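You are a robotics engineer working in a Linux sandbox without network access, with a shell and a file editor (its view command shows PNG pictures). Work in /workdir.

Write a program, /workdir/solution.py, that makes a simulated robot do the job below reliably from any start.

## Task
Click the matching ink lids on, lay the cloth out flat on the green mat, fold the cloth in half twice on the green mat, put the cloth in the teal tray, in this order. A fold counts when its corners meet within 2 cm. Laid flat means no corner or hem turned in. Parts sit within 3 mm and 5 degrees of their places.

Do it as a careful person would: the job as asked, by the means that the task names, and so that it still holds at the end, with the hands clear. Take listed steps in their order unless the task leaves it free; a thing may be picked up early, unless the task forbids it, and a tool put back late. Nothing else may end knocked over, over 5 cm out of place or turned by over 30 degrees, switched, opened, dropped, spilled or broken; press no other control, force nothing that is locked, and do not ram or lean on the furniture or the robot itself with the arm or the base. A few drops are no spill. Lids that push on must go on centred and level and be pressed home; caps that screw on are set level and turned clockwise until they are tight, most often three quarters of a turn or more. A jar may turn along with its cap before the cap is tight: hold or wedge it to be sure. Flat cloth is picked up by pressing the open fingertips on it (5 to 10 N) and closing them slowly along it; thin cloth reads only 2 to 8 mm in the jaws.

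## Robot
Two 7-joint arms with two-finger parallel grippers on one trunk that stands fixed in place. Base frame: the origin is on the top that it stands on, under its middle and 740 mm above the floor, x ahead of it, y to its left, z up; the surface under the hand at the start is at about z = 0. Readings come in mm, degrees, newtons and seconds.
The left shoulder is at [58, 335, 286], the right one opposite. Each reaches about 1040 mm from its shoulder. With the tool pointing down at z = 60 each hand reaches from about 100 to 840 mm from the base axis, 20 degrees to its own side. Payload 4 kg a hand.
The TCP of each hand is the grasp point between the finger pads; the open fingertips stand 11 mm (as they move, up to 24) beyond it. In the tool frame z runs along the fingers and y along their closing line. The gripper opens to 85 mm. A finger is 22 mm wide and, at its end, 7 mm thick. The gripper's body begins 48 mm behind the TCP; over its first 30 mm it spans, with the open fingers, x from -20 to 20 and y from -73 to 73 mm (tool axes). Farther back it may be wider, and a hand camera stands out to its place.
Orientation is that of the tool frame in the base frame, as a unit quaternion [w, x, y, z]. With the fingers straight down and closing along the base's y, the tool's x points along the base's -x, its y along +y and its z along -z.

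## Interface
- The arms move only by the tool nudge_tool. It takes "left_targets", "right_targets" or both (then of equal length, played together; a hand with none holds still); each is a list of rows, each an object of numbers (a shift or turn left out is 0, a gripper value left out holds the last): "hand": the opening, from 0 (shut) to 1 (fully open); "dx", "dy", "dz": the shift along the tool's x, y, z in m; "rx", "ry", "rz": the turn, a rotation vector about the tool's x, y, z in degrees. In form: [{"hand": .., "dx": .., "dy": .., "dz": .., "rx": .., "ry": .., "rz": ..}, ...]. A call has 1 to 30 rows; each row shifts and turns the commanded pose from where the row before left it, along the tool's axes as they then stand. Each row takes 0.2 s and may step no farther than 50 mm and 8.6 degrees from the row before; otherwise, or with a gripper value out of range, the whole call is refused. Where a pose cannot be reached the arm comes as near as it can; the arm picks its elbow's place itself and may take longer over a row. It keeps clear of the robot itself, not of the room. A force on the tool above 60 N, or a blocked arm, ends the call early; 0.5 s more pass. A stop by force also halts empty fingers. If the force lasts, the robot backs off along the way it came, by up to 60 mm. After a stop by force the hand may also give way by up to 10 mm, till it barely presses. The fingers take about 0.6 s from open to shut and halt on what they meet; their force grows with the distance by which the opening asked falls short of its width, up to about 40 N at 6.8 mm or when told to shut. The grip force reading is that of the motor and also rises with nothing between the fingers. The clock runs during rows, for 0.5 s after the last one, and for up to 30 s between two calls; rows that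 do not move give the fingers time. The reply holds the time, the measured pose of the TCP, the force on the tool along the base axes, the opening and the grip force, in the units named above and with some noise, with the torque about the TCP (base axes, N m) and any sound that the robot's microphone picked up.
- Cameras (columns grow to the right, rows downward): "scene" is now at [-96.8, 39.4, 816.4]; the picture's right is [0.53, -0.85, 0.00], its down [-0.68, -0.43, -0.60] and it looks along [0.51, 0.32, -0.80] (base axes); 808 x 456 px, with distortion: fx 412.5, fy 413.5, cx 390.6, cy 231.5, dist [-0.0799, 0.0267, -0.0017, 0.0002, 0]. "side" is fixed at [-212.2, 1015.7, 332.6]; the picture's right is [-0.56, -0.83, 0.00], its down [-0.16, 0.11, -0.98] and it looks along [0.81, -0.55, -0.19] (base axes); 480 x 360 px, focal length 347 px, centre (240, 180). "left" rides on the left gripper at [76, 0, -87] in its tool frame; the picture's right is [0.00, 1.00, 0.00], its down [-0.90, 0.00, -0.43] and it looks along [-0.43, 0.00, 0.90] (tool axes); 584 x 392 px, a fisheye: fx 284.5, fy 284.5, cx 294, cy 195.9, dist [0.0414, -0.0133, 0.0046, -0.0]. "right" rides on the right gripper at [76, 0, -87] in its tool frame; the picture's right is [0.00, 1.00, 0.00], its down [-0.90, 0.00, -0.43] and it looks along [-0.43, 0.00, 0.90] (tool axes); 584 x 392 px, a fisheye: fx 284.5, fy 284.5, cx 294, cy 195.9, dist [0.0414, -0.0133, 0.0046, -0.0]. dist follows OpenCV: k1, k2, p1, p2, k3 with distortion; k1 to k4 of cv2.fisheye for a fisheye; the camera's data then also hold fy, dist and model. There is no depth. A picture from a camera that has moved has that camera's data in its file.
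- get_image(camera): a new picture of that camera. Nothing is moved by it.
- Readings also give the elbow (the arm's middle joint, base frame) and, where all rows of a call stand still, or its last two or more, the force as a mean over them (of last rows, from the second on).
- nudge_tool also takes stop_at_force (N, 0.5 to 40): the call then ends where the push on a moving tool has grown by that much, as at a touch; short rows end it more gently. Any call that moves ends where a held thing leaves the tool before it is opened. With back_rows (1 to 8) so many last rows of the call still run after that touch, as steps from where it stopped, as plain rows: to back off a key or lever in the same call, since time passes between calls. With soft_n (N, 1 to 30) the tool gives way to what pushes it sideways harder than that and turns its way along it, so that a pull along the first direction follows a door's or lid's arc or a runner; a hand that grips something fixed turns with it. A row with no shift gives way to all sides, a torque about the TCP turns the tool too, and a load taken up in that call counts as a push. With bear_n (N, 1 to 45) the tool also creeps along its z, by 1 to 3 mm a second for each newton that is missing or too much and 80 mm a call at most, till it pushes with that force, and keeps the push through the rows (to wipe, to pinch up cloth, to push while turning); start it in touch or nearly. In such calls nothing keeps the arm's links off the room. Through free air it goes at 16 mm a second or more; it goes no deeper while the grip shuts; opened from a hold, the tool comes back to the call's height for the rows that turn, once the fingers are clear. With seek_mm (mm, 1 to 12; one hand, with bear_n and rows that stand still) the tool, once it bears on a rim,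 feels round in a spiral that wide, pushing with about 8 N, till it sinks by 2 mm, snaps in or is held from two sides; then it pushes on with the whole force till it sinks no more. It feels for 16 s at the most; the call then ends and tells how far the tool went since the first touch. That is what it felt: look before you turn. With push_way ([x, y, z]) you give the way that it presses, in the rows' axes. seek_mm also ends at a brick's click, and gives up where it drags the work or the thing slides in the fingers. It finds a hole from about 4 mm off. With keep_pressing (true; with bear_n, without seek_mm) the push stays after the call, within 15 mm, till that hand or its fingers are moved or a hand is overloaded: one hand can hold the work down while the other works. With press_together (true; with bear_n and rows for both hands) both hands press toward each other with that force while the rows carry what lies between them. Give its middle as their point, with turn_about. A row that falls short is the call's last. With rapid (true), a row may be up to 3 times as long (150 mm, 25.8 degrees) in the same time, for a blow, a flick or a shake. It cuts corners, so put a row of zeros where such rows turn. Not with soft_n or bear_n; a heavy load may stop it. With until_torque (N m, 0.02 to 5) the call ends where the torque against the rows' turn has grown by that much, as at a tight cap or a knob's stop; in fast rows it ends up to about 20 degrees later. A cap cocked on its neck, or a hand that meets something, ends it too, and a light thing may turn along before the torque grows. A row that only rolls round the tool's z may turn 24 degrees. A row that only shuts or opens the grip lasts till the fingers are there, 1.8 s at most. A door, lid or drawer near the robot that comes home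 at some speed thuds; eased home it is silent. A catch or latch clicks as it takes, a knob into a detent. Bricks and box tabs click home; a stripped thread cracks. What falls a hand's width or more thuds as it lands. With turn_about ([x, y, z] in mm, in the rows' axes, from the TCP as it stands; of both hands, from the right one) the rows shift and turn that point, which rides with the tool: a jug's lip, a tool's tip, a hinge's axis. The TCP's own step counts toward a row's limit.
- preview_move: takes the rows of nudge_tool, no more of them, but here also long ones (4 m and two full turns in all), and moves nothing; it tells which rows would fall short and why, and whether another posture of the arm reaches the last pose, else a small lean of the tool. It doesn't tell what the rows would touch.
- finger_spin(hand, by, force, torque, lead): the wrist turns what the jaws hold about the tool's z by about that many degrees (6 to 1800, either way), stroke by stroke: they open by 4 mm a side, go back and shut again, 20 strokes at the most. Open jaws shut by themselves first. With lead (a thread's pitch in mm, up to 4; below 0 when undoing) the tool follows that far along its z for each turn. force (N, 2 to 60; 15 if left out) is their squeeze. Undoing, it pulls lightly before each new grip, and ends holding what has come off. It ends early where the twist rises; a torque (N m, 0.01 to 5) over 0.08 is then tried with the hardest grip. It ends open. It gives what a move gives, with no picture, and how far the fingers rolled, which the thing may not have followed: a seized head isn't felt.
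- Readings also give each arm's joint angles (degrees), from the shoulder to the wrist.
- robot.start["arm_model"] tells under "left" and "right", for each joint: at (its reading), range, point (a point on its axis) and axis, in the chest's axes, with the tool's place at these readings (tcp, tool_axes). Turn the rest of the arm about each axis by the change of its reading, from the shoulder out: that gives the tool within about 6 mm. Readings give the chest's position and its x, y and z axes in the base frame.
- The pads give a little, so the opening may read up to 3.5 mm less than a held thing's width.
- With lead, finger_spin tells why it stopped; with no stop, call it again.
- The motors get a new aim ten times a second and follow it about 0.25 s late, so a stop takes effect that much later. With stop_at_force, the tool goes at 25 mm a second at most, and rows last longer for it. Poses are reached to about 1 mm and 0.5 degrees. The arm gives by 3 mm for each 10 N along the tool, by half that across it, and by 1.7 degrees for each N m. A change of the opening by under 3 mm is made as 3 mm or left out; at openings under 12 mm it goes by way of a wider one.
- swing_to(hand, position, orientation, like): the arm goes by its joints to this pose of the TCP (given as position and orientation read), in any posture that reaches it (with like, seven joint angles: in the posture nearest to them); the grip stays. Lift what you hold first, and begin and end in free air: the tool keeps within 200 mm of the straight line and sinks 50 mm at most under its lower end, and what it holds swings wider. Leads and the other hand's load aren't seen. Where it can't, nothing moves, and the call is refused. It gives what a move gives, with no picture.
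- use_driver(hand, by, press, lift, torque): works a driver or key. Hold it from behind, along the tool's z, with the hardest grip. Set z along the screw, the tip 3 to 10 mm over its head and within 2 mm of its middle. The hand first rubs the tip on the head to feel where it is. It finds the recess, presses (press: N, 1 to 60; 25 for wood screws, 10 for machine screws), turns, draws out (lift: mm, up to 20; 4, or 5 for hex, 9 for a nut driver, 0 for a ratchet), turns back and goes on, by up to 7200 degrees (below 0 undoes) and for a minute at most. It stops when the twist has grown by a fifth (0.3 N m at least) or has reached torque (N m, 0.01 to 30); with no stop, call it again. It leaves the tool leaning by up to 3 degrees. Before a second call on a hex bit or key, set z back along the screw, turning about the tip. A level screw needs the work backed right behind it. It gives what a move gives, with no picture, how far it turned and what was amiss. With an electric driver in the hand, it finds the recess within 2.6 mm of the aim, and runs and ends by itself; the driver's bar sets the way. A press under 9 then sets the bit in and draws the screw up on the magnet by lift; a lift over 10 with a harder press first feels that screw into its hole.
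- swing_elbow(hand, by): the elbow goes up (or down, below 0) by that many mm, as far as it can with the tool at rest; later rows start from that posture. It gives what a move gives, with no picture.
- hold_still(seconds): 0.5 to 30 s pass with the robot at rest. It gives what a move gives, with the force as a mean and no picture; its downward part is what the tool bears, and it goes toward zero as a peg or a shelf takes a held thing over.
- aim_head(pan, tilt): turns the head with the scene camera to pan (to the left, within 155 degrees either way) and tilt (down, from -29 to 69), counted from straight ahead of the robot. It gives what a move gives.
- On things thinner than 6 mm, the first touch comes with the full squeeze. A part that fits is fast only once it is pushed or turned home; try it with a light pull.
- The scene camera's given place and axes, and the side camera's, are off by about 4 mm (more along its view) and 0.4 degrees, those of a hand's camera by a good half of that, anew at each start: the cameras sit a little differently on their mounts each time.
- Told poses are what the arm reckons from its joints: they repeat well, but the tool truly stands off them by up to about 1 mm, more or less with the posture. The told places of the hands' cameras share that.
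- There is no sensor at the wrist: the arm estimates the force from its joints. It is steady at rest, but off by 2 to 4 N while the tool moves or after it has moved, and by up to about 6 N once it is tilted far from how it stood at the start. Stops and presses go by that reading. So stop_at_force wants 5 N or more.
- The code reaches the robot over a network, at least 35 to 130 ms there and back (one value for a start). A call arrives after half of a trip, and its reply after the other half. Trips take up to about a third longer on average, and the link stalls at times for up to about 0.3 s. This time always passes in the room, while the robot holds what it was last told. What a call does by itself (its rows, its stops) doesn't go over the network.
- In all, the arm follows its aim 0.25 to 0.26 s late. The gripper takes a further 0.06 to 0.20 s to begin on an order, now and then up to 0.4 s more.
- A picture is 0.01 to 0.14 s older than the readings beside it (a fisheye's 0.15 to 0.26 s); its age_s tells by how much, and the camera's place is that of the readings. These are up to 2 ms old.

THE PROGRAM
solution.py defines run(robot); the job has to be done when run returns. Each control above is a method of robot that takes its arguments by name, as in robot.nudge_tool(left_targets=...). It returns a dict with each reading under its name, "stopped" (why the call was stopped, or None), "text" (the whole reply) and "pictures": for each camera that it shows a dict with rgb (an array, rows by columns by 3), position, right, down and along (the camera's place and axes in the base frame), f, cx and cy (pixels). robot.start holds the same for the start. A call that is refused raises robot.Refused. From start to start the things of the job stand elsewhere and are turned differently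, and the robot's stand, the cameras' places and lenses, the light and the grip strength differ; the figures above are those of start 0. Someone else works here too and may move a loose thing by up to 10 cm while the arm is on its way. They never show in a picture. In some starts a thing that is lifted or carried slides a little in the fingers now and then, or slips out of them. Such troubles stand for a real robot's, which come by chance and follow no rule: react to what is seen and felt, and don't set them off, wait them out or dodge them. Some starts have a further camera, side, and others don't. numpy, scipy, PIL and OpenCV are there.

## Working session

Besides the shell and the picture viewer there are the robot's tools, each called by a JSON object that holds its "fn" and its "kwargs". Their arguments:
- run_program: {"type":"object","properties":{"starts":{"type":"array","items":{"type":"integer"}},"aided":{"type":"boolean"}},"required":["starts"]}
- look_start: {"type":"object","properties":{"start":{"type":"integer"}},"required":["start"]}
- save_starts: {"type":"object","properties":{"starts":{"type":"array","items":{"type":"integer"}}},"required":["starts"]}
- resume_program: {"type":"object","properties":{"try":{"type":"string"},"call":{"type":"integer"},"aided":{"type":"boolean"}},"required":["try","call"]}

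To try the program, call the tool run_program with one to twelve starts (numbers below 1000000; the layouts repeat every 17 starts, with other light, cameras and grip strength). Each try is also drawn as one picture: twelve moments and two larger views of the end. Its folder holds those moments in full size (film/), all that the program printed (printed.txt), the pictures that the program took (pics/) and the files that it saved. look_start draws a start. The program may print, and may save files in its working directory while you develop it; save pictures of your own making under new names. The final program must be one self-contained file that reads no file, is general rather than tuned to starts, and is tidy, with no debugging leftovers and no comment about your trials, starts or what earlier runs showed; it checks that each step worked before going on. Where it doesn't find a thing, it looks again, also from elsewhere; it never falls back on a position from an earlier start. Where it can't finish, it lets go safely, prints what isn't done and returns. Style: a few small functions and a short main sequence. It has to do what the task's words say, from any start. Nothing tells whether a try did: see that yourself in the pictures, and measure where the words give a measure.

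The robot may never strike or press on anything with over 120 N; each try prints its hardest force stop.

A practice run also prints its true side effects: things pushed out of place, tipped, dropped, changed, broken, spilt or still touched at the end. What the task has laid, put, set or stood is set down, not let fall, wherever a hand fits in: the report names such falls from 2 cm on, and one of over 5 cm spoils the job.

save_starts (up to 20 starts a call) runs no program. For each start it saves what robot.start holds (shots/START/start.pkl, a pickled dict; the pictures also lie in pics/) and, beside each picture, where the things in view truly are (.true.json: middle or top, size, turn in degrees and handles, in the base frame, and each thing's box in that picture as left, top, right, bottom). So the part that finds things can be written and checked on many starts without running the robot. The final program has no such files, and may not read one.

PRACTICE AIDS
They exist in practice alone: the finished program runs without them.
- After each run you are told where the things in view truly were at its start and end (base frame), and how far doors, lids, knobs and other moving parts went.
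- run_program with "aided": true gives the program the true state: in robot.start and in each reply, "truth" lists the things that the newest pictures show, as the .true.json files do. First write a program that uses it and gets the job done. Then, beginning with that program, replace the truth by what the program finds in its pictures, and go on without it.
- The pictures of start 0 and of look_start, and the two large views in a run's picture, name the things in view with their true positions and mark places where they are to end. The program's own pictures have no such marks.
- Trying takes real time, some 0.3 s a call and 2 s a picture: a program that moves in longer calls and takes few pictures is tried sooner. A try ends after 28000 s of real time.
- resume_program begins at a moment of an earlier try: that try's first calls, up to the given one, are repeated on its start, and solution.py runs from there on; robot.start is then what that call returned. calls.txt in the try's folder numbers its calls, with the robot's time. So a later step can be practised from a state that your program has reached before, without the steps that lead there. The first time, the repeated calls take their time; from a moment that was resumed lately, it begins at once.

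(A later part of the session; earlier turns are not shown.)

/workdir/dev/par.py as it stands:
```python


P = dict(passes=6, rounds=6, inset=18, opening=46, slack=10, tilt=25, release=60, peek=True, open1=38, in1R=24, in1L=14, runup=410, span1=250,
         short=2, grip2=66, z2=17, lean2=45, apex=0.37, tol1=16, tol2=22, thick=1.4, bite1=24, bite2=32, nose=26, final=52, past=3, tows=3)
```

View /tmp/a.png

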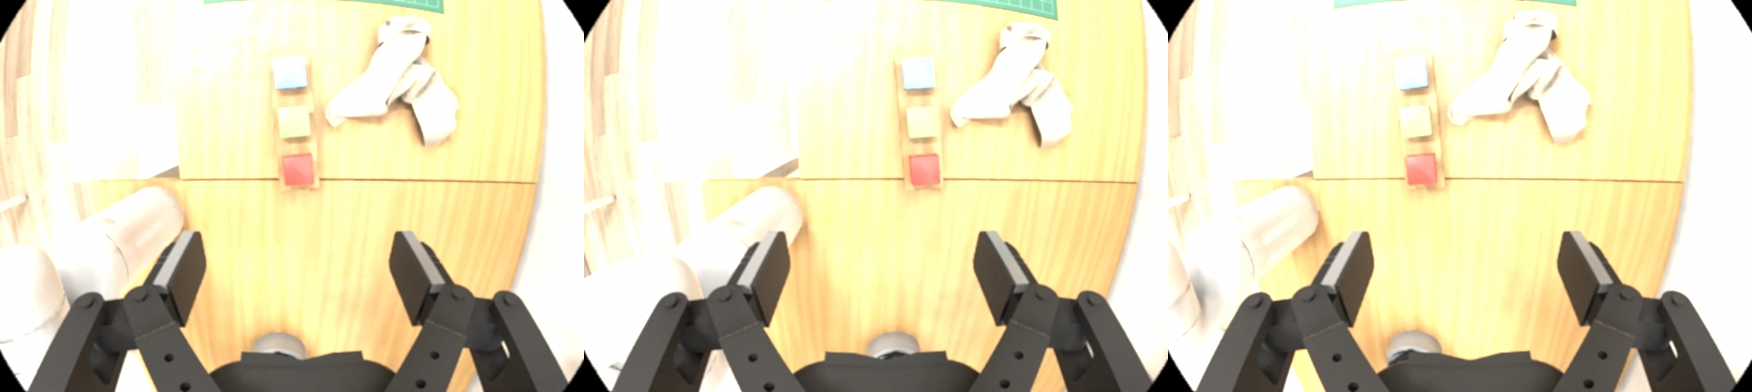

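```bash
cd /workdir; ls; ls dev; wc -l dev/core.py dev/vision.py dev/lids.py dev/table.py dev/cloth.py dev/m2.py dev/par.py; cat dev/core.py dev/vision.py
```

```text
__pycache__
dev
pics
runs
shots
solution.py
start0
build.sh
cloth.py
cloth_037.py
cloth_038.py
cloth_057.py
cloth_085.py
cloth_093.py
cloth_110.py
colstat.py
core.py
crop.py
e1.py
e2.py
e3.py
e4.py
e5.py
e6.py
e7.py
e8.py
e8b.py
e9.py
fake.py
g.sh
geo.py
grid.py
hand.py
held.py
last.sh
lastlooks.sh
lib.py
lidpics.py
lids.py
load.py
m1.py
m2.py
padgeo.py
par.py
seq.py
sheet.py
showmask.py
stage.py
story.py
t.sh
table.py
tcal.py
tips.py
tlid.py
tmask.py
top.py
trim.py
ttable.py
tv.py
two.sh
vision.py
w1.py
w10.py
w11.py
w12.py
w13.py
w14.py
w15.py
w16.py
w2.py
w3.py
w4.py
w5.py
w6.py
w7.py
w8.py
w9.py
x0.py
x1.py
x10.py
x11.py
x2.py
x3.py
x4.py
x5.py
x6.py
x7.py
x8.py
x9.py
y1.py
y2.py
y3.py
y4.py
y5.py
y6.py
y7.py
y8.py
y9.py
z1.py
z2.py
z3.py
z4.py
z5.py
z6.py
z7.py
z8.py
z9.py
zc.py
zoom.py
  205 dev/core.py
   87 dev/vision.py
  233 dev/lids.py
  103 dev/table.py
  570 dev/cloth.py
   34 dev/m2.py
    4 dev/par.py
 1236 total
import pickle  #DBG
import time  #DBG
from itertools import combinations, product

import cv2
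import numpy as np
from scipy import ndimage, optimize
from scipy.spatial.transform import Rotation

_log = open('log.txt', 'w')  #DBG
def log(*a): _log.write(' '.join(str(np.round(v, 1).tolist() if isinstance(v, (np.ndarray, float)) else v) for v in a) + '\n'); _log.flush()  #DBG

L, R = 'left', 'right'
SHOULDER = {L: np.array([58., 335., 286.]), R: np.array([58., -335., 286.])}
WRIST_BACK = 310            # from the TCP to the wrist, mm
UPPER_ARM, FOREARM = 420, 314
REACH = (256, 720)          # usable distance of the wrist from the shoulder, mm
FINGERTIP = 24              # how far the shut fingertips stand beyond the TCP, mm


class Trouble(Exception):
    """A step did not go as it should."""


# ---------------------------------------------------------------- geometry

def unit(v):
    return np.asarray(v, float) / np.linalg.norm(v)


def way(degrees):
    return np.array([np.cos(np.radians(degrees)), np.sin(np.radians(degrees))])


def heading(v):
    return np.degrees(np.arctan2(v[1], v[0]))


def wrap(angle, period=360):
    return (angle + period / 2) % period - period / 2


def gap(a, b):
    return np.linalg.norm(np.subtract(a, b), axis=-1)


def attitude(yaw, tilt, roll=0.0):
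    """Fingers down with the camera on the side yaw; tilt leans the fingertips to that side, roll to its left."""
    return Rotation.from_euler('ZYX', [yaw, -tilt, 180 + roll], degrees=True)


def pose(xy, z, yaw, tilt=0.0, roll=0.0, beyond=FINGERTIP):
    """The pose (x, y, z, yaw, tilt, roll) whose point so far beyond the TCP lies at xy, z."""
    tcp = np.array([*xy, z]) - attitude(yaw, tilt, roll).apply([0, 0, beyond])
    return np.array([*tcp, yaw, tilt, roll])


def wrist(hand, p):
    """Where the wrist is in pose p, seen from the shoulder."""
    return p[:3] - attitude(*p[3:]).apply([0, 0, WRIST_BACK]) - SHOULDER[hand]


def elbow_circle(w):
    """The middle of the circle on which the elbow lies for a wrist at w, and the way to its top."""
    along = (w @ w + UPPER_ARM ** 2 - FOREARM ** 2) / (2 * w @ w) * w
    return along, unit([0, 0, 1] - w[2] * w / (w @ w)) * np.sqrt(max(UPPER_ARM ** 2 - along @ along, 1))


def reaches(hand, p):
    """Whether the arm can take pose p with its elbow up and its wrist not bent too far."""
    w = wrist(hand, p)
    bend = unit(w - sum(elbow_circle(w))) @ attitude(*p[3:]).apply([0, 0, 1])
    return REACH[0] <= np.linalg.norm(w) <= REACH[1] and abs(wrap(p[3] - heading(w))) < 135 and bend > -0.2


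def unwound(hand, p):
    """The same pose, its yaw counted so that the last joint stays within its range."""
    outward = heading(wrist(hand, p))
    return np.array([*p[:3], outward + wrap(p[3] - outward), *p[4:]])


def kept_in_reach(hand, p):
    """Pose p, shifted level towards or away from the shoulder if the arm can't get there."""
    w = wrist(hand, p)
    span = np.clip(np.linalg.norm(w), REACH[0] - 2, REACH[1] + 6)
    level = unit(w[:2]) * np.sqrt(max(span ** 2 - w[2] ** 2, 1))
    return p + np.r_[level - w[:2], 0, 0, 0, 0]


def row(a, b, opening):
    """The row of nudge_tool that leads from pose a to pose b."""
    back = attitude(*a[3:]).inv()
    values = [*back.apply((b - a)[:3]) / 1000, *(back * attitude(*b[3:])).as_rotvec(degrees=True)]
    step = dict(zip(('dx', 'dy', 'dz', 'rx', 'ry', 'rz'), map(float, values)))
    return step if opening is None else {**step, 'hand': float(opening) / 85}


# ---------------------------------------------------------------- the arms

class Arms:
    """The robot, with the poses that its hands were last told to take."""

    def __init__(self, robot):
        self.robot = robot
        self.reading = robot.start
        self.aim = {hand: self.pose(hand) for hand in SHOULDER}
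        self.heard = ''
        self.n = 0  #DBG
        self.truth = {t['name']: t for t in robot.start.get('truth', [])}  #DBG
        self.rng = np.random.default_rng(int(abs(robot.start['left_position'][0] * 1000 + robot.start['right_position'][2] * 10 + robot.start['left_position'][1] * 77)))  #DBG

    def pose(self, hand):
        w, x, y, z = self.reading[hand + '_orientation']
        yaw, pitch, roll = Rotation.from_quat([x, y, z, w]).as_euler('ZYX', degrees=True)
        return unwound(hand, np.array([*self.reading[hand + '_position'], yaw, -pitch, wrap(roll - 180)]))

    def tip(self, hand):
        p = self.pose(hand)
        return p[:3] + attitude(*p[3:]).apply([0, 0, FINGERTIP])

    def opening(self, hand):
        return self.reading[hand + '_grip_width']

    def look(self, camera):
        reply = self.robot.get_image(camera=camera)  #DBG
        self.n += 1  #DBG
        self.truth.update({t['name']: t for t in reply.get('truth', [])})  #DBG
        c = self.truth.get('cloth', {})  #DBG
        log(f'[{self.n}] picture {camera}', c.get('own_corners'), c.get('lies_open'), c.get('top_z'))  #DBG
        pickle.dump((reply['pictures'][camera], self.truth, {k: v for k, v in self.reading.items() if k not in ('pictures', 'truth', 'arm_model')}), open(f'look{self.n:03d}_{camera}.pkl', 'wb'))  #DBG
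        return reply['pictures'][camera]  #DBG
        return self.robot.get_image(camera=camera)['pictures'][camera]

    def nudge(self, rows, **options):
        self.reading = self.robot.nudge_tool(**{hand + '_targets': rows[hand] for hand in rows}, **options)
        self.heard += ''.join(line for line in self.reading['text'].splitlines() if line.startswith('heard'))
        self.n += 1  #DBG
        r = self.reading  #DBG
        log(f"[{self.n}] t={r['time_s']}", *[f"{h[0]} n={len(rows[h])} p={np.round(self.pose(h), 1).tolist()} F={r[h + '_force']} w={r[h + '_grip_width']} gf={r[h + '_finger_force']}" for h in rows], [l[:170] for l in r['text'].split('\n') if not l.startswith(('left_', 'right_', 'left joints', 'right joints', 'time_s', 'chest', 'head'))] or '')  #DBG

    def move(self, *stages, step=45.0, **options):
        """Pass through the stages, each {hand: pose or (pose, opening)}; true if the hands arrived."""
        rows = {hand: [] for hand in stages[0]}
        for stage in stages:
            goals = {hand: goal if isinstance(goal, tuple) else (goal, None) for hand, goal in stage.items()}
            for poses in self._path({hand: unwound(hand, p) for hand, (p, _) in goals.items()}, step):
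                for hand, p in poses.items():
                    rows[hand].append(row(self.aim[hand], p, goals[hand][1]))
                    self.aim[hand] = p
        for first in range(0, len(rows[hand]), 30):
            self.nudge({hand: rows[hand][first:first + 30] for hand in rows}, **options)
            if self.reading['stopped']:
                break
        astray = [hand for hand in rows if self.reading['stopped'] or self._astray(hand)]
        for hand in astray:
            log('   resync', hand, self.pose(hand) - self.aim[hand])  #DBG
            self.aim[hand] = self.pose(hand)
        return not astray

    def go(self, hand, *goals, **options):
        return self.move(*({hand: goal} for goal in goals), **options)

    def halted(self, *stages, **options):
        """Move; true if something stopped the move."""
        self.move(*stages, **options)
        return bool(self.reading['stopped'])

    def insist(self, *stages, **options):
        """Move, and go on to the last stage if the move ended only because the cloth left a hand."""
        arrived = self.move(*stages, **options)
        for _ in range(2):
            if not arrived and 'left the tool' in (self.reading['stopped'] or ''):
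                arrived = self.move(stages[-1], **options)
        return arrived

    def ease(self, hand):
        """Take the push off a hand that bears on something, leaving it where it is."""
        push = max(self.reading[hand + '_force'][2] - 3, 0)
        self.aim[hand] = self.pose(hand) - [0, 0, 0.3 * push, 0, 0, 0]
        self.go(hand, self.pose(hand))
        self.aim[hand] = self.pose(hand)

    def raise_elbows(self):
        """Bring back up an elbow that has swung out sideways, where it could meet the room."""
        for hand in SHOULDER:
            middle, top = elbow_circle(wrist(hand, self.pose(hand)))
            elbow = self.reading[hand + '_elbow'] - SHOULDER[hand] - middle
            if unit(elbow) @ unit(top) < 0.9:
                self.reading = self.robot.swing_elbow(hand=hand, by=float(max(top[2] - elbow[2], 10)))
                self.n += 1  #DBG
                log(f'[{self.n}] ELBOW', hand, elbow, top, self.reading[hand + '_elbow'] - SHOULDER[hand] - middle, self.reading[hand + '_joint angles'], self.reading['text'][-300:].replace('\n', ' '))  #DBG

    def _astray(self, hand):
        give = 3 + 1.5 * max(np.linalg.norm(self.reading[hand + '_force']) - 1, 0)
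        return np.abs(self.pose(hand) - self.aim[hand]).max() > give

    def _path(self, goals, step):
        """Evenly spaced poses from the present aims to the goals, none too far from the one before."""
        for count in range(1, 400):
            path = [{hand: kept_in_reach(hand, self.aim[hand] + (goal - self.aim[hand]) * t)
                     for hand, goal in goals.items()} for t in np.linspace(0, 1, count + 1)[1:]]
            moves = np.diff([[self.aim[hand] for hand in goals]] + [list(p.values()) for p in path], axis=0)
            if np.linalg.norm(moves[..., :3], axis=-1).max() <= step and np.linalg.norm(moves[..., 3:], axis=-1).max() <= 8:
                return path
        raise Trouble('no way to that pose')


# ---------------------------------------------------------------- seeing

HUES = {'red': (-28, 28, 0.28), 'green': (-143, -100, 0.12), 'blue': (115, 185, 0.12),
        'mat': (-178, -143, 0.2), 'wood': (-100, -32, 0.17)}   # from, to, least saturation


def project(picture, points):
    """The pixels at which a picture shows these points; NaN for those behind the camera."""
    rays = np.asarray(points, float) - picture['position']
    x, y, z = (rays @ np.asarray(picture[axis]) for axis in ('right', 'down', 'along'))
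    k = list(picture.get('dist', [0] * 5))
    z = np.where(z > 1, z, np.nan)
    if picture.get('model') == 'fisheye':
        r = np.hypot(x, y) + 1e-9
        t = np.arctan2(r, z)
        scale = t * np.polyval([*k[3::-1], 1], t * t) / r
        u, v = x * scale, y * scale
    else:
        x, y = x / z, y / z
        r2 = np.where(x * x + y * y < 3, x * x + y * y, np.nan)
        scale = np.polyval([k[4], k[1], k[0], 1], r2)
        u = x * scale + 2 * k[2] * x * y + k[3] * (r2 + 2 * x * x)
        v = y * scale + 2 * k[3] * x * y + k[2] * (r2 + 2 * y * y)
    return picture['cx'] + picture['f'] * u, picture['cy'] + picture.get('fy', picture['f']) * v


class View:
    """A picture redrawn as a map of the level plane at height z, round a centre."""

    def __init__(self, picture, centre, half, z, grain=1.0):
        self.eye, self.z, self.grain = np.asarray(picture['position'], float), z, grain
        self.origin = np.asarray(centre[:2], float) - half
        ticks = np.arange(0, 2 * half, grain)
        self.xy = self.origin + np.dstack(np.meshgrid(ticks, ticks))
        u, v = project(picture, np.dstack([self.xy, np.full(self.xy.shape[:2], z)]))
        u, v = (np.nan_to_num(c, nan=-9).astype(np.float32) for c in (u, v))
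        rgb = cv2.GaussianBlur(picture['rgb'].astype(np.float32), (0, 0), 0.6)
        self.rgb = cv2.remap(rgb, u, v, cv2.INTER_LINEAR)
        self.seen = (u > 1) & (v > 1) & (u < rgb.shape[1] - 2) & (v < rgb.shape[0] - 2)
        if picture.get('model') == 'fisheye':
            du, dv = (u - picture['cx']) / picture['f'], (v - picture['cy']) / picture['f']
            self.seen &= (np.hypot(du, dv) < 1.03) & ((dv < 0.11) | ((abs(du) < 0.28) & (dv < 0.5)))
        r, self.light, b = np.moveaxis(np.log(self.rgb + 4), 2, 0)
        self.redness, self.blueness = r - self.light, b - self.light

    def coloured(self, name):
        low, high, least = HUES[name]
        hue = np.degrees(np.arctan2(self.blueness, self.redness))
        return (self.seen & ((hue - low) % 360 < high - low) & (self.rgb.max(2) > 25)
                & (np.hypot(self.redness, self.blueness) > least))

    def disc(self, diameter):
        return cv2.getStructuringElement(cv2.MORPH_ELLIPSE, (int(diameter / self.grain) | 1,) * 2)

    def tidied(self, mask, bridge, least):
        """The mask without gaps under bridge mm and without parts thinner than least mm."""
        mask = cv2.morphologyEx(mask.astype(np.uint8), cv2.MORPH_CLOSE, self.disc(bridge))
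        return cv2.morphologyEx(mask, cv2.MORPH_OPEN, self.disc(least)) > 0

    def blobs(self, mask, smallest, largest):
        """The connected parts of a mask whose area in square mm is in the range, large ones first."""
        labels, count = ndimage.label(mask)
        areas = np.bincount(labels.ravel(), minlength=count + 1) * self.grain ** 2
        return [labels == i for i in np.argsort(-areas) if i and smallest <= areas[i] <= largest]

    def at(self, mask, xy):
        """The values of a map at these places."""
        col, line = np.moveaxis((np.asarray(xy) - self.origin) / self.grain, -1, 0)
        return ndimage.map_coordinates(mask.astype(np.float32), [np.atleast_1d(line), np.atleast_1d(col)], order=1)

    def drawn(self, xy, z):
        """Where the map shows a point that is at height z."""
        return self.eye[:2] + (xy - self.eye[:2]) * (self.eye[2] - self.z) / (self.eye[2] - z)

    def inside(self, points):
        """How far each place of the map lies within the hull of the points, in mm."""
        hull = cv2.convexHull(np.float32(points))[:, 0]
        sides = np.roll(hull, -1, 0) - hull
        inward = sides[:, ::-1] * [-1, 1] / (np.linalg.norm(sides, axis=1, keepdims=True) + 1e-9)
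        return (self.xy @ inward.T - (hull * inward).sum(1)).min(2)


def rectangle(centre, yaw, length, width):
    return np.array([centre + a * length / 2 * way(yaw) + b * width / 2 * way(yaw + 90)
                     for a, b in ((1, 1), (-1, 1), (-1, -1), (1, -1))])
```

```bash
cd /workdir; cat dev/lids.py dev/table.py
```

```text
# ---------------------------------------------------------------- the ink lids

COLOURS = ('red', 'green', 'blue')
LID = ((39, 0), (39, 16))                    # outlines as squares: side and height, mm
PAD = ((39, 10), (39, 17), (29, 25.5))
LID_ON_PAD = ((39, 10), (39, 33))
BLOCK = (190, 56)
PAD_PITCH = 65
PAD_RISE = 17                                # a seated lid is this much higher than a lying one


class Ink:
    """The places of the pads and of the loose lids, by colour."""

    def __init__(self, pads, lids):
        self.pads, self.lids = pads, lids
        first, last = max(combinations(pads.values(), 2), key=lambda ends: gap(*ends))
        self.middle, self.yaw = (first + last) / 2, heading(last - first)

    def from_block(self, points):
        """How far points lie outside the block, in mm; below 0 on it."""
        over = np.abs((points - self.middle) @ np.array([way(self.yaw), way(self.yaw + 90)]).T) - (95, 28)
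        return over.max(-1)

    def room(self, points, colour):
        """How near the points come to the block or to a lid of another colour."""
        others = [gap(points, xy).min() - 24 for c, xy in self.lids.items() if c != colour]
        return min([self.from_block(points).min(), *others])


def colour_spots(view, colour):
    """The middle of each patch of an ink colour, and how clearly it shows the dark rim of a pad."""
    lines = cv2.morphologyEx(np.log(view.rgb.max(2) + 4), cv2.MORPH_BLACKHAT, view.disc(11))
    patches = view.blobs(view.tidied(view.tidied(view.coloured(colour), 1, 3), 7, 13), 450, 4200)
    inner = lambda middle: gap(view.xy, middle) < 17
    middles = [view.xy[patch].mean(0) for patch in patches]
    return [(middle, np.percentile(lines[inner(middle)], 92)) for middle in middles]


def row_misfit(spots):
    """How far three spots are from being the row of pads, in mm."""
    first, middle, last = min(((a, b, c) for i in range(3) for a, b, c in [np.roll(spots, i, 0)]),
                              key=lambda r: gap((r[0] + r[2]) / 2, r[1]))
    return gap((first + last) / 2, middle) + abs(gap(first, last) - 2 * PAD_PITCH) / 2


def ink_things(picture, z=17):
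    """The pads and lids that a picture shows, or None if it doesn't show the row of pads."""
    view = View(picture, (450, 350), 400, z, 1.5)
    spots = [colour_spots(view, colour) for colour in COLOURS]
    cost = lambda three: row_misfit([s[0] for s in three]) - 10 * min(sum(s[1] for s in three), 1)
    pads = min(product(*spots), key=cost, default=None)
    if pads is None or row_misfit([s[0] for s in pads]) > 14:
        return None
    lids = {colour: min((s for s in found if s is not pad), key=lambda s: gap(s[0], pad[0]))[0]
            for colour, found, pad in zip(COLOURS, spots, pads) if len(found) > 1}
    return Ink({colour: pad[0] for colour, pad in zip(COLOURS, pads)}, lids)


def fit_square(picture, colour, near, shape):
    """Place and yaw of the thing of this colour and shape that a close picture shows near a place."""
    view = View(picture, near, 60, shape[-1][1], 1.0)
    patches = view.blobs(view.tidied(view.coloured(colour), 7, 9), 500, 4200)
    if not patches:
        return None
    patch = view.inside(view.xy[min(patches, key=lambda p: gap(view.xy[p].mean(0), near))]) > -0.5
    other = np.any([view.coloured(name) for name in HUES if name != colour], 0)
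    votes = patch * 1.0 - (other & ~patch) - 0.15 * ~patch

    def cover(p):
        corners = [view.drawn(rectangle(p[:2], p[2], side, side), z) for side, z in shape]
        return np.clip(view.inside(np.vstack(corners)) / 1.5 + 0.5, 0, 1)

    loss = lambda p: -(cover(p) * votes).sum()
    start = min((np.r_[view.xy[patch].mean(0), yaw] for yaw in range(0, 90, 10)), key=loss)
    best = optimize.minimize(loss, start, method='Nelder-Mead', options={
        'initial_simplex': start + np.vstack([np.zeros(3), np.diag([3, 3, 6])]), 'xatol': 0.1, 'fatol': 0.2}).x
    covered = cover(best) > 0.5
    fit_square.q = ((covered & patch).sum() / covered.sum(), (covered & patch).sum() / patch.sum(), view.seen[covered].mean())  #DBG
    log('   fit', colour, best, np.round(fit_square.q, 2).tolist())  #DBG
    whole = view.seen[covered].mean() > 0.97 and (covered & patch).sum() > 0.5 * covered.sum()
    return (best[:2], best[2]) if whole else None


def find_ink(arms, colour=None):
    """Look for the pads, and for the lid of a colour, from one place after another."""
    found = None
    for xy, z, yaw in (((450, 420), 260, 20), ((470, 300), 280, -10), ((400, 480), 230, 50)):
        arms.go(L, raised(arms.aim[L], 130), pose(xy, z, yaw))
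        for camera in ('scene', L):
            ink = ink_things(arms.look(camera))
            log('   ink', ink and (np.round(list(ink.pads.values())).tolist(), {c: np.round(v).tolist() for c, v in ink.lids.items()}))  #DBG
            if ink and colour in (None, *ink.lids):
                return ink
            found = ink or found
    if not found:
        raise Trouble('the ink pads cannot be found')
    return found


def raised(p, z):
    return np.array([*p[:2], max(p[2], z), *p[3:]])


def lid_pose(xy, rise, yaw, tilt):
    """The pose of a hand that holds a lid whose foot is at the height rise."""
    return pose(xy, rise + 10 + 11 * abs(np.sin(np.radians(tilt))), yaw, tilt, beyond=15)


def lid_grasp(ink, colour, xy, yaws):
    """The yaw at the lid, the yaw at its pad and the tilt for both: in reach, with room for the fingers."""
    options = []
    for yaw, pad_yaw in product(yaws, (ink.yaw, ink.yaw + 180)):
        fingers = np.vstack([rectangle(xy + side * way(yaw + 90), yaw, 22, 9) for side in (-31, 31)])
        tilt = next((t for t in range(0, -36, -1) if reaches(L, lid_pose(xy, 0, yaw, t))
                     and reaches(L, lid_pose(ink.pads[colour], PAD_RISE, pad_yaw, t))), None)
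        if tilt is not None:
            tight = max(0, 5 - ink.room(fingers, colour))
            options.append((3 * tight - tilt + 0.05 * (abs(wrap(yaw - 20)) + abs(wrap(pad_yaw - 20))), yaw, pad_yaw, tilt))
    if not options:
        raise Trouble(f'the {colour} lid lies out of reach')
    return min(options)[1:]


def close_look(arms, colour, shape, xy, yaw, tilt):
    """Hover short of a place and fit the square thing there, from a second spot if need be."""
    for back, aside in ((42, 0), (30, 20), (55, -20)):
        if not arms.go(L, lid_pose(xy - back * way(yaw) + aside * way(yaw + 90), 45, yaw, tilt)):
            raise Trouble(f'the hand was stopped near the {colour} lid or pad')
        found = fit_square(arms.look(L), colour, xy, shape)
        if found:
            return found
    raise Trouble(f'the {colour} lid or pad is no longer where it was')


def pick_lid(arms, ink, colour):
    """Take the lid by two sides; returns the yaw and tilt with which it goes on its pad."""
    xy = ink.lids.get(colour, ink.pads[colour])
    rise = 20 if ink.from_block(xy) < -5 else 0
    shape = [(side, z + rise) for side, z in LID]
    yaw, _, tilt = lid_grasp(ink, colour, xy, [heading(xy - SHOULDER[L][:2])])
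    arms.go(L, (lid_pose(xy, 90, yaw, tilt), 52))
    for _ in range(4):
        seen, turn = close_look(arms, colour, shape, xy, yaw, tilt)
        better, pad_yaw, tilt = lid_grasp(ink, colour, seen, turn + 90 * np.arange(4))
        steady = gap(seen, xy) < 8 and abs(wrap(better - yaw)) < 8
        xy, yaw = seen, better
        if steady:
            break
    arms.go(L, lid_pose(xy, rise + 24, yaw, tilt))
    if not arms.go(L, lid_pose(xy, rise, yaw, tilt), step=5, stop_at_force=9):
        arms.go(L, arms.aim[L] + [0, 0, 2, 0, 0, 0])
    arms.go(L, (arms.aim[L], 0))
    if not holds_lid(arms):
        raise Trouble(f'the {colour} lid was missed')
    return pad_yaw, tilt


def holds_lid(arms):
    return 35 < arms.opening(L) < 43


def carry_lid(arms, xy, yaw, tilt):
    """Carry the lid low, just clear of the other things."""
    above = lid_pose(xy, 45, yaw, tilt)
    arms.go(L, raised(arms.aim[L], above[2]), above, step=30)
    if not holds_lid(arms):
        raise Trouble('a lid slipped from the fingers')


def press_lid(arms, xy, yaw, tilt):
    """Lower the lid onto its pad, feel for the fit and press; true if it clicked home."""
    arms.go(L, lid_pose(xy, 38, yaw, tilt), lid_pose(xy, PAD_RISE + 13, yaw, tilt), step=15)
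    arms.heard = ''
    arms.go(L, lid_pose(xy, PAD_RISE - 3, yaw, tilt), step=2, stop_at_force=6)
    downward = attitude(yaw, tilt).inv().apply([0, 0, -1]).tolist()
    entered = lambda: arms.pose(L)[2] < lid_pose(xy, PAD_RISE + 5, yaw, tilt)[2]
    plain, seek = {}, {'seek_mm': 6}
    for manner in (plain, seek, plain) if entered() or 'snap' in arms.heard else (seek, plain):
        arms.nudge({L: [{}] * 8}, bear_n=20, push_way=downward, **manner)
        arms.ease(L)
        if 'snap' in arms.heard:
            return True
    return False


def set_lid_aside(arms, ink, colour, yaw, tilt):
    """Put the lid down on a free spot beside the block, where it settles level."""
    spots = [ink.middle + a * way(ink.yaw) + b * way(ink.yaw + 90) for a in (0, -50, 50) for b in (-75, 75)]
    spot = max(spots, key=lambda xy: (reaches(L, lid_pose(xy, 0, yaw, tilt)), wrap(heading(xy - ink.middle) - 45) > 0,
                                      ink.room(xy[None], colour)))
    carry_lid(arms, spot, yaw, tilt)
    arms.go(L, lid_pose(spot, 0, yaw, tilt), step=5, stop_at_force=6)


def put_lid_on(arms, colour):
    ink = find_ink(arms, colour)
    yaw, tilt = pick_lid(arms, ink, colour)
    pad = ink.pads[colour]
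    try:
        for _ in range(2):
            carry_lid(arms, pad - 42 * way(yaw), yaw, tilt)
            pad, turn = close_look(arms, colour, PAD, pad, yaw, tilt)
            yaw += wrap(turn - yaw, 90)
            if holds_lid(arms) and press_lid(arms, pad, yaw, tilt):
                return
        raise Trouble(f'the {colour} lid did not click')
    except Trouble:
        if holds_lid(arms):
            set_lid_aside(arms, ink, colour, yaw, tilt)
        raise


def let_go_of_lid(arms):
    arms.go(L, (arms.aim[L], 54))
    arms.go(L, raised(arms.aim[L], 100))


def put_lids_on(arms):
    for colour in COLOURS:
        for tries_left in range(5, -1, -1):
            try:
                put_lid_on(arms, colour)
                break
            except Trouble as trouble:
                log('TROUBLE', trouble)  #DBG
                if not tries_left:
                    raise
            finally:
                let_go_of_lid(arms)
    return find_ink(arms)


# ---------------------------------------------------------------- mat, tray and cloth in pictures

class Frame:
    """A level rectangle. Its own axes: a along yaw, b to the left of that."""

    def __init__(self, middle, yaw, size):
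        self.middle, self.yaw, self.size = np.asarray(middle, float), yaw, np.asarray(size, float)
        self.axes = np.array([way(yaw), way(yaw + 90)])

    @classmethod
    def round(cls, points, yaw):
        """The smallest rectangle round the points, its first axis within 45 degrees of yaw."""
        yaw += wrap(cv2.minAreaRect(np.float32(points))[2] - yaw, 90)
        own = points @ np.array([way(yaw), way(yaw + 90)]).T
        low, high = own.min(0), own.max(0)
        return cls((low + high) / 2 @ np.array([way(yaw), way(yaw + 90)]), yaw, high - low)

    def at(self, a, b):
        return self.middle + np.array([a, b]) @ self.axes

    def own(self, xy):
        return (xy - self.middle) @ self.axes.T

    def outside(self, xy):
        """How far points lie outside the rectangle; below 0 within it."""
        return (np.abs(self.own(xy)) - self.size / 2).max(-1)


def green_thing(picture, near, z, sides):
    """The green or teal rectangle with sides in that range whose top is at height z, or None."""
    view = View(picture, near, 450, z, 2.0)
    green = view.seen & (view.redness < -0.1) & (view.blueness > 1.3 * view.redness)
    for least in (21, 3):
        for part in view.blobs(view.tidied(green, 5, least), 3e3, 2e5):
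            frame = Frame.round(view.xy[part], heading(view.xy[part].mean(0)))
            if sides[0] < frame.size.min() and frame.size.max() < sides[1]:
                log('   green', frame.middle, frame.yaw, frame.size)  #DBG
                return frame


def cloth_mask(view, mat):
    """The largest pale patch on the table that has not the colour of the wood, the mat or the tray."""
    a, b = np.moveaxis(mat.own(view.xy), 2, 0)
    table = view.seen & (b < mat.size[1] / 2 + 20) & (b > -400) & (a < 440)
    chroma = np.dstack([view.redness, view.blueness])
    wood = np.median(chroma[table & view.coloured('wood')], 0)
    green = table & (view.redness < -0.15)
    green = np.median(chroma[green], 0) if green.sum() > 500 else wood - (0.6, -0.2)
    pale = table & (view.blueness > 0.6 * wood[1]) & (view.redness > 0.4 * green[0]) & (view.redness < wood[0] + 0.1)
    core = view.blobs(view.tidied(pale & (view.blueness < 0.15), 1, 25), 3000, 2e5)
    if not core:
        return None
    own, beyond = np.median(chroma[core[0]], 0), mat.outside(view.xy)
    off, teal = gap(chroma, own), np.where(beyond > 10, gap(chroma, own + (-0.22, 0.12)), 1)
    mask = table & (off < np.min([0.6 * gap(chroma, wood), gap(chroma, green), teal], 0)) & (off < 0.3)
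    labels, _ = ndimage.label(ndimage.binary_fill_holes(view.tidied(view.tidied(mask, 1, 5), 5, 9)))
    mask = labels == np.bincount(labels[core[0] & (labels > 0)], minlength=2).argmax()
    return mask & (beyond < -4) if (mask & (beyond > 0)).sum() * view.grain ** 2 < 600 else mask


class Cloth:
    """The outline of the cloth as seen from above."""

    def __init__(self, view, mask):
        self.view, self.mask = view, mask
        line = max(cv2.findContours(mask.astype(np.uint8), cv2.RETR_EXTERNAL, cv2.CHAIN_APPROX_NONE)[0], key=len)[:, 0]
        self.outline = view.xy[line[:, 1], line[:, 0]]
        self.middle, self.area = view.xy[mask].mean(0), mask.sum() * view.grain ** 2
        self.whole = not (ndimage.binary_dilation(mask, iterations=3) & ~ndimage.binary_erosion(view.seen)).any()

    def within(self, tip, depth):
        """The place on the cloth so far in from a tip of its outline."""
        near = self.view.xy[self.mask & (gap(self.view.xy, tip) < 45)]
        return tip + depth * unit(near.mean(0) - tip)

    def squareness(self, tip):
        """How well the outline at a tip matches a square corner, from 0 to 1."""
        inward = heading(self.within(tip, 1) - tip)
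        rays = self.view.xy - (tip - 3 * way(inward))
        near = np.linalg.norm(rays, axis=2) < 70
        wedge = (rays @ way(inward - 45) > 0) & (rays @ way(inward + 45) > 0)
        return (near & wedge & self.mask).sum() / (near & (wedge | self.mask)).sum()

    def rumpled(self):
        """The area of the dark lines that folds and ruffles cast well within the outline, in square mm."""
        view = self.view
        lines = cv2.morphologyEx(view.light, cv2.MORPH_BLACKHAT, view.disc(25)) > 0.15
        return (lines & (cv2.erode(self.mask.astype(np.uint8), view.disc(40)) > 0)).sum() * view.grain ** 2

    def corners(self):
        """The four points of the outline that span most, counterclockwise."""
        hull = cv2.approxPolyDP(cv2.convexHull(np.float32(self.outline)), 2, True)[:, 0]
        return np.array(max(combinations(hull, 4), key=lambda four: cv2.contourArea(np.array(four))), float)

    def horns(self):
        """The two tips on either side of the deepest bay of the outline."""
        ends = np.sort(cv2.convexHull(np.float32(self.outline), returnPoints=False)[:, 0])
        stretches = [self.outline.take(range(i, j + 1), 0, mode='wrap') for i, j in zip(ends, [*ends[1:], ends[0] + len(self.outline)])]
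        depth = lambda s: np.abs((s - s[0]) @ way(heading(s[-1] - s[0]) + 90)).max()
        bay = max(stretches, key=lambda s: depth(s) + min(gap(s[0], s[-1]) - 130, 0))
        return bay[[0, -1]]
```

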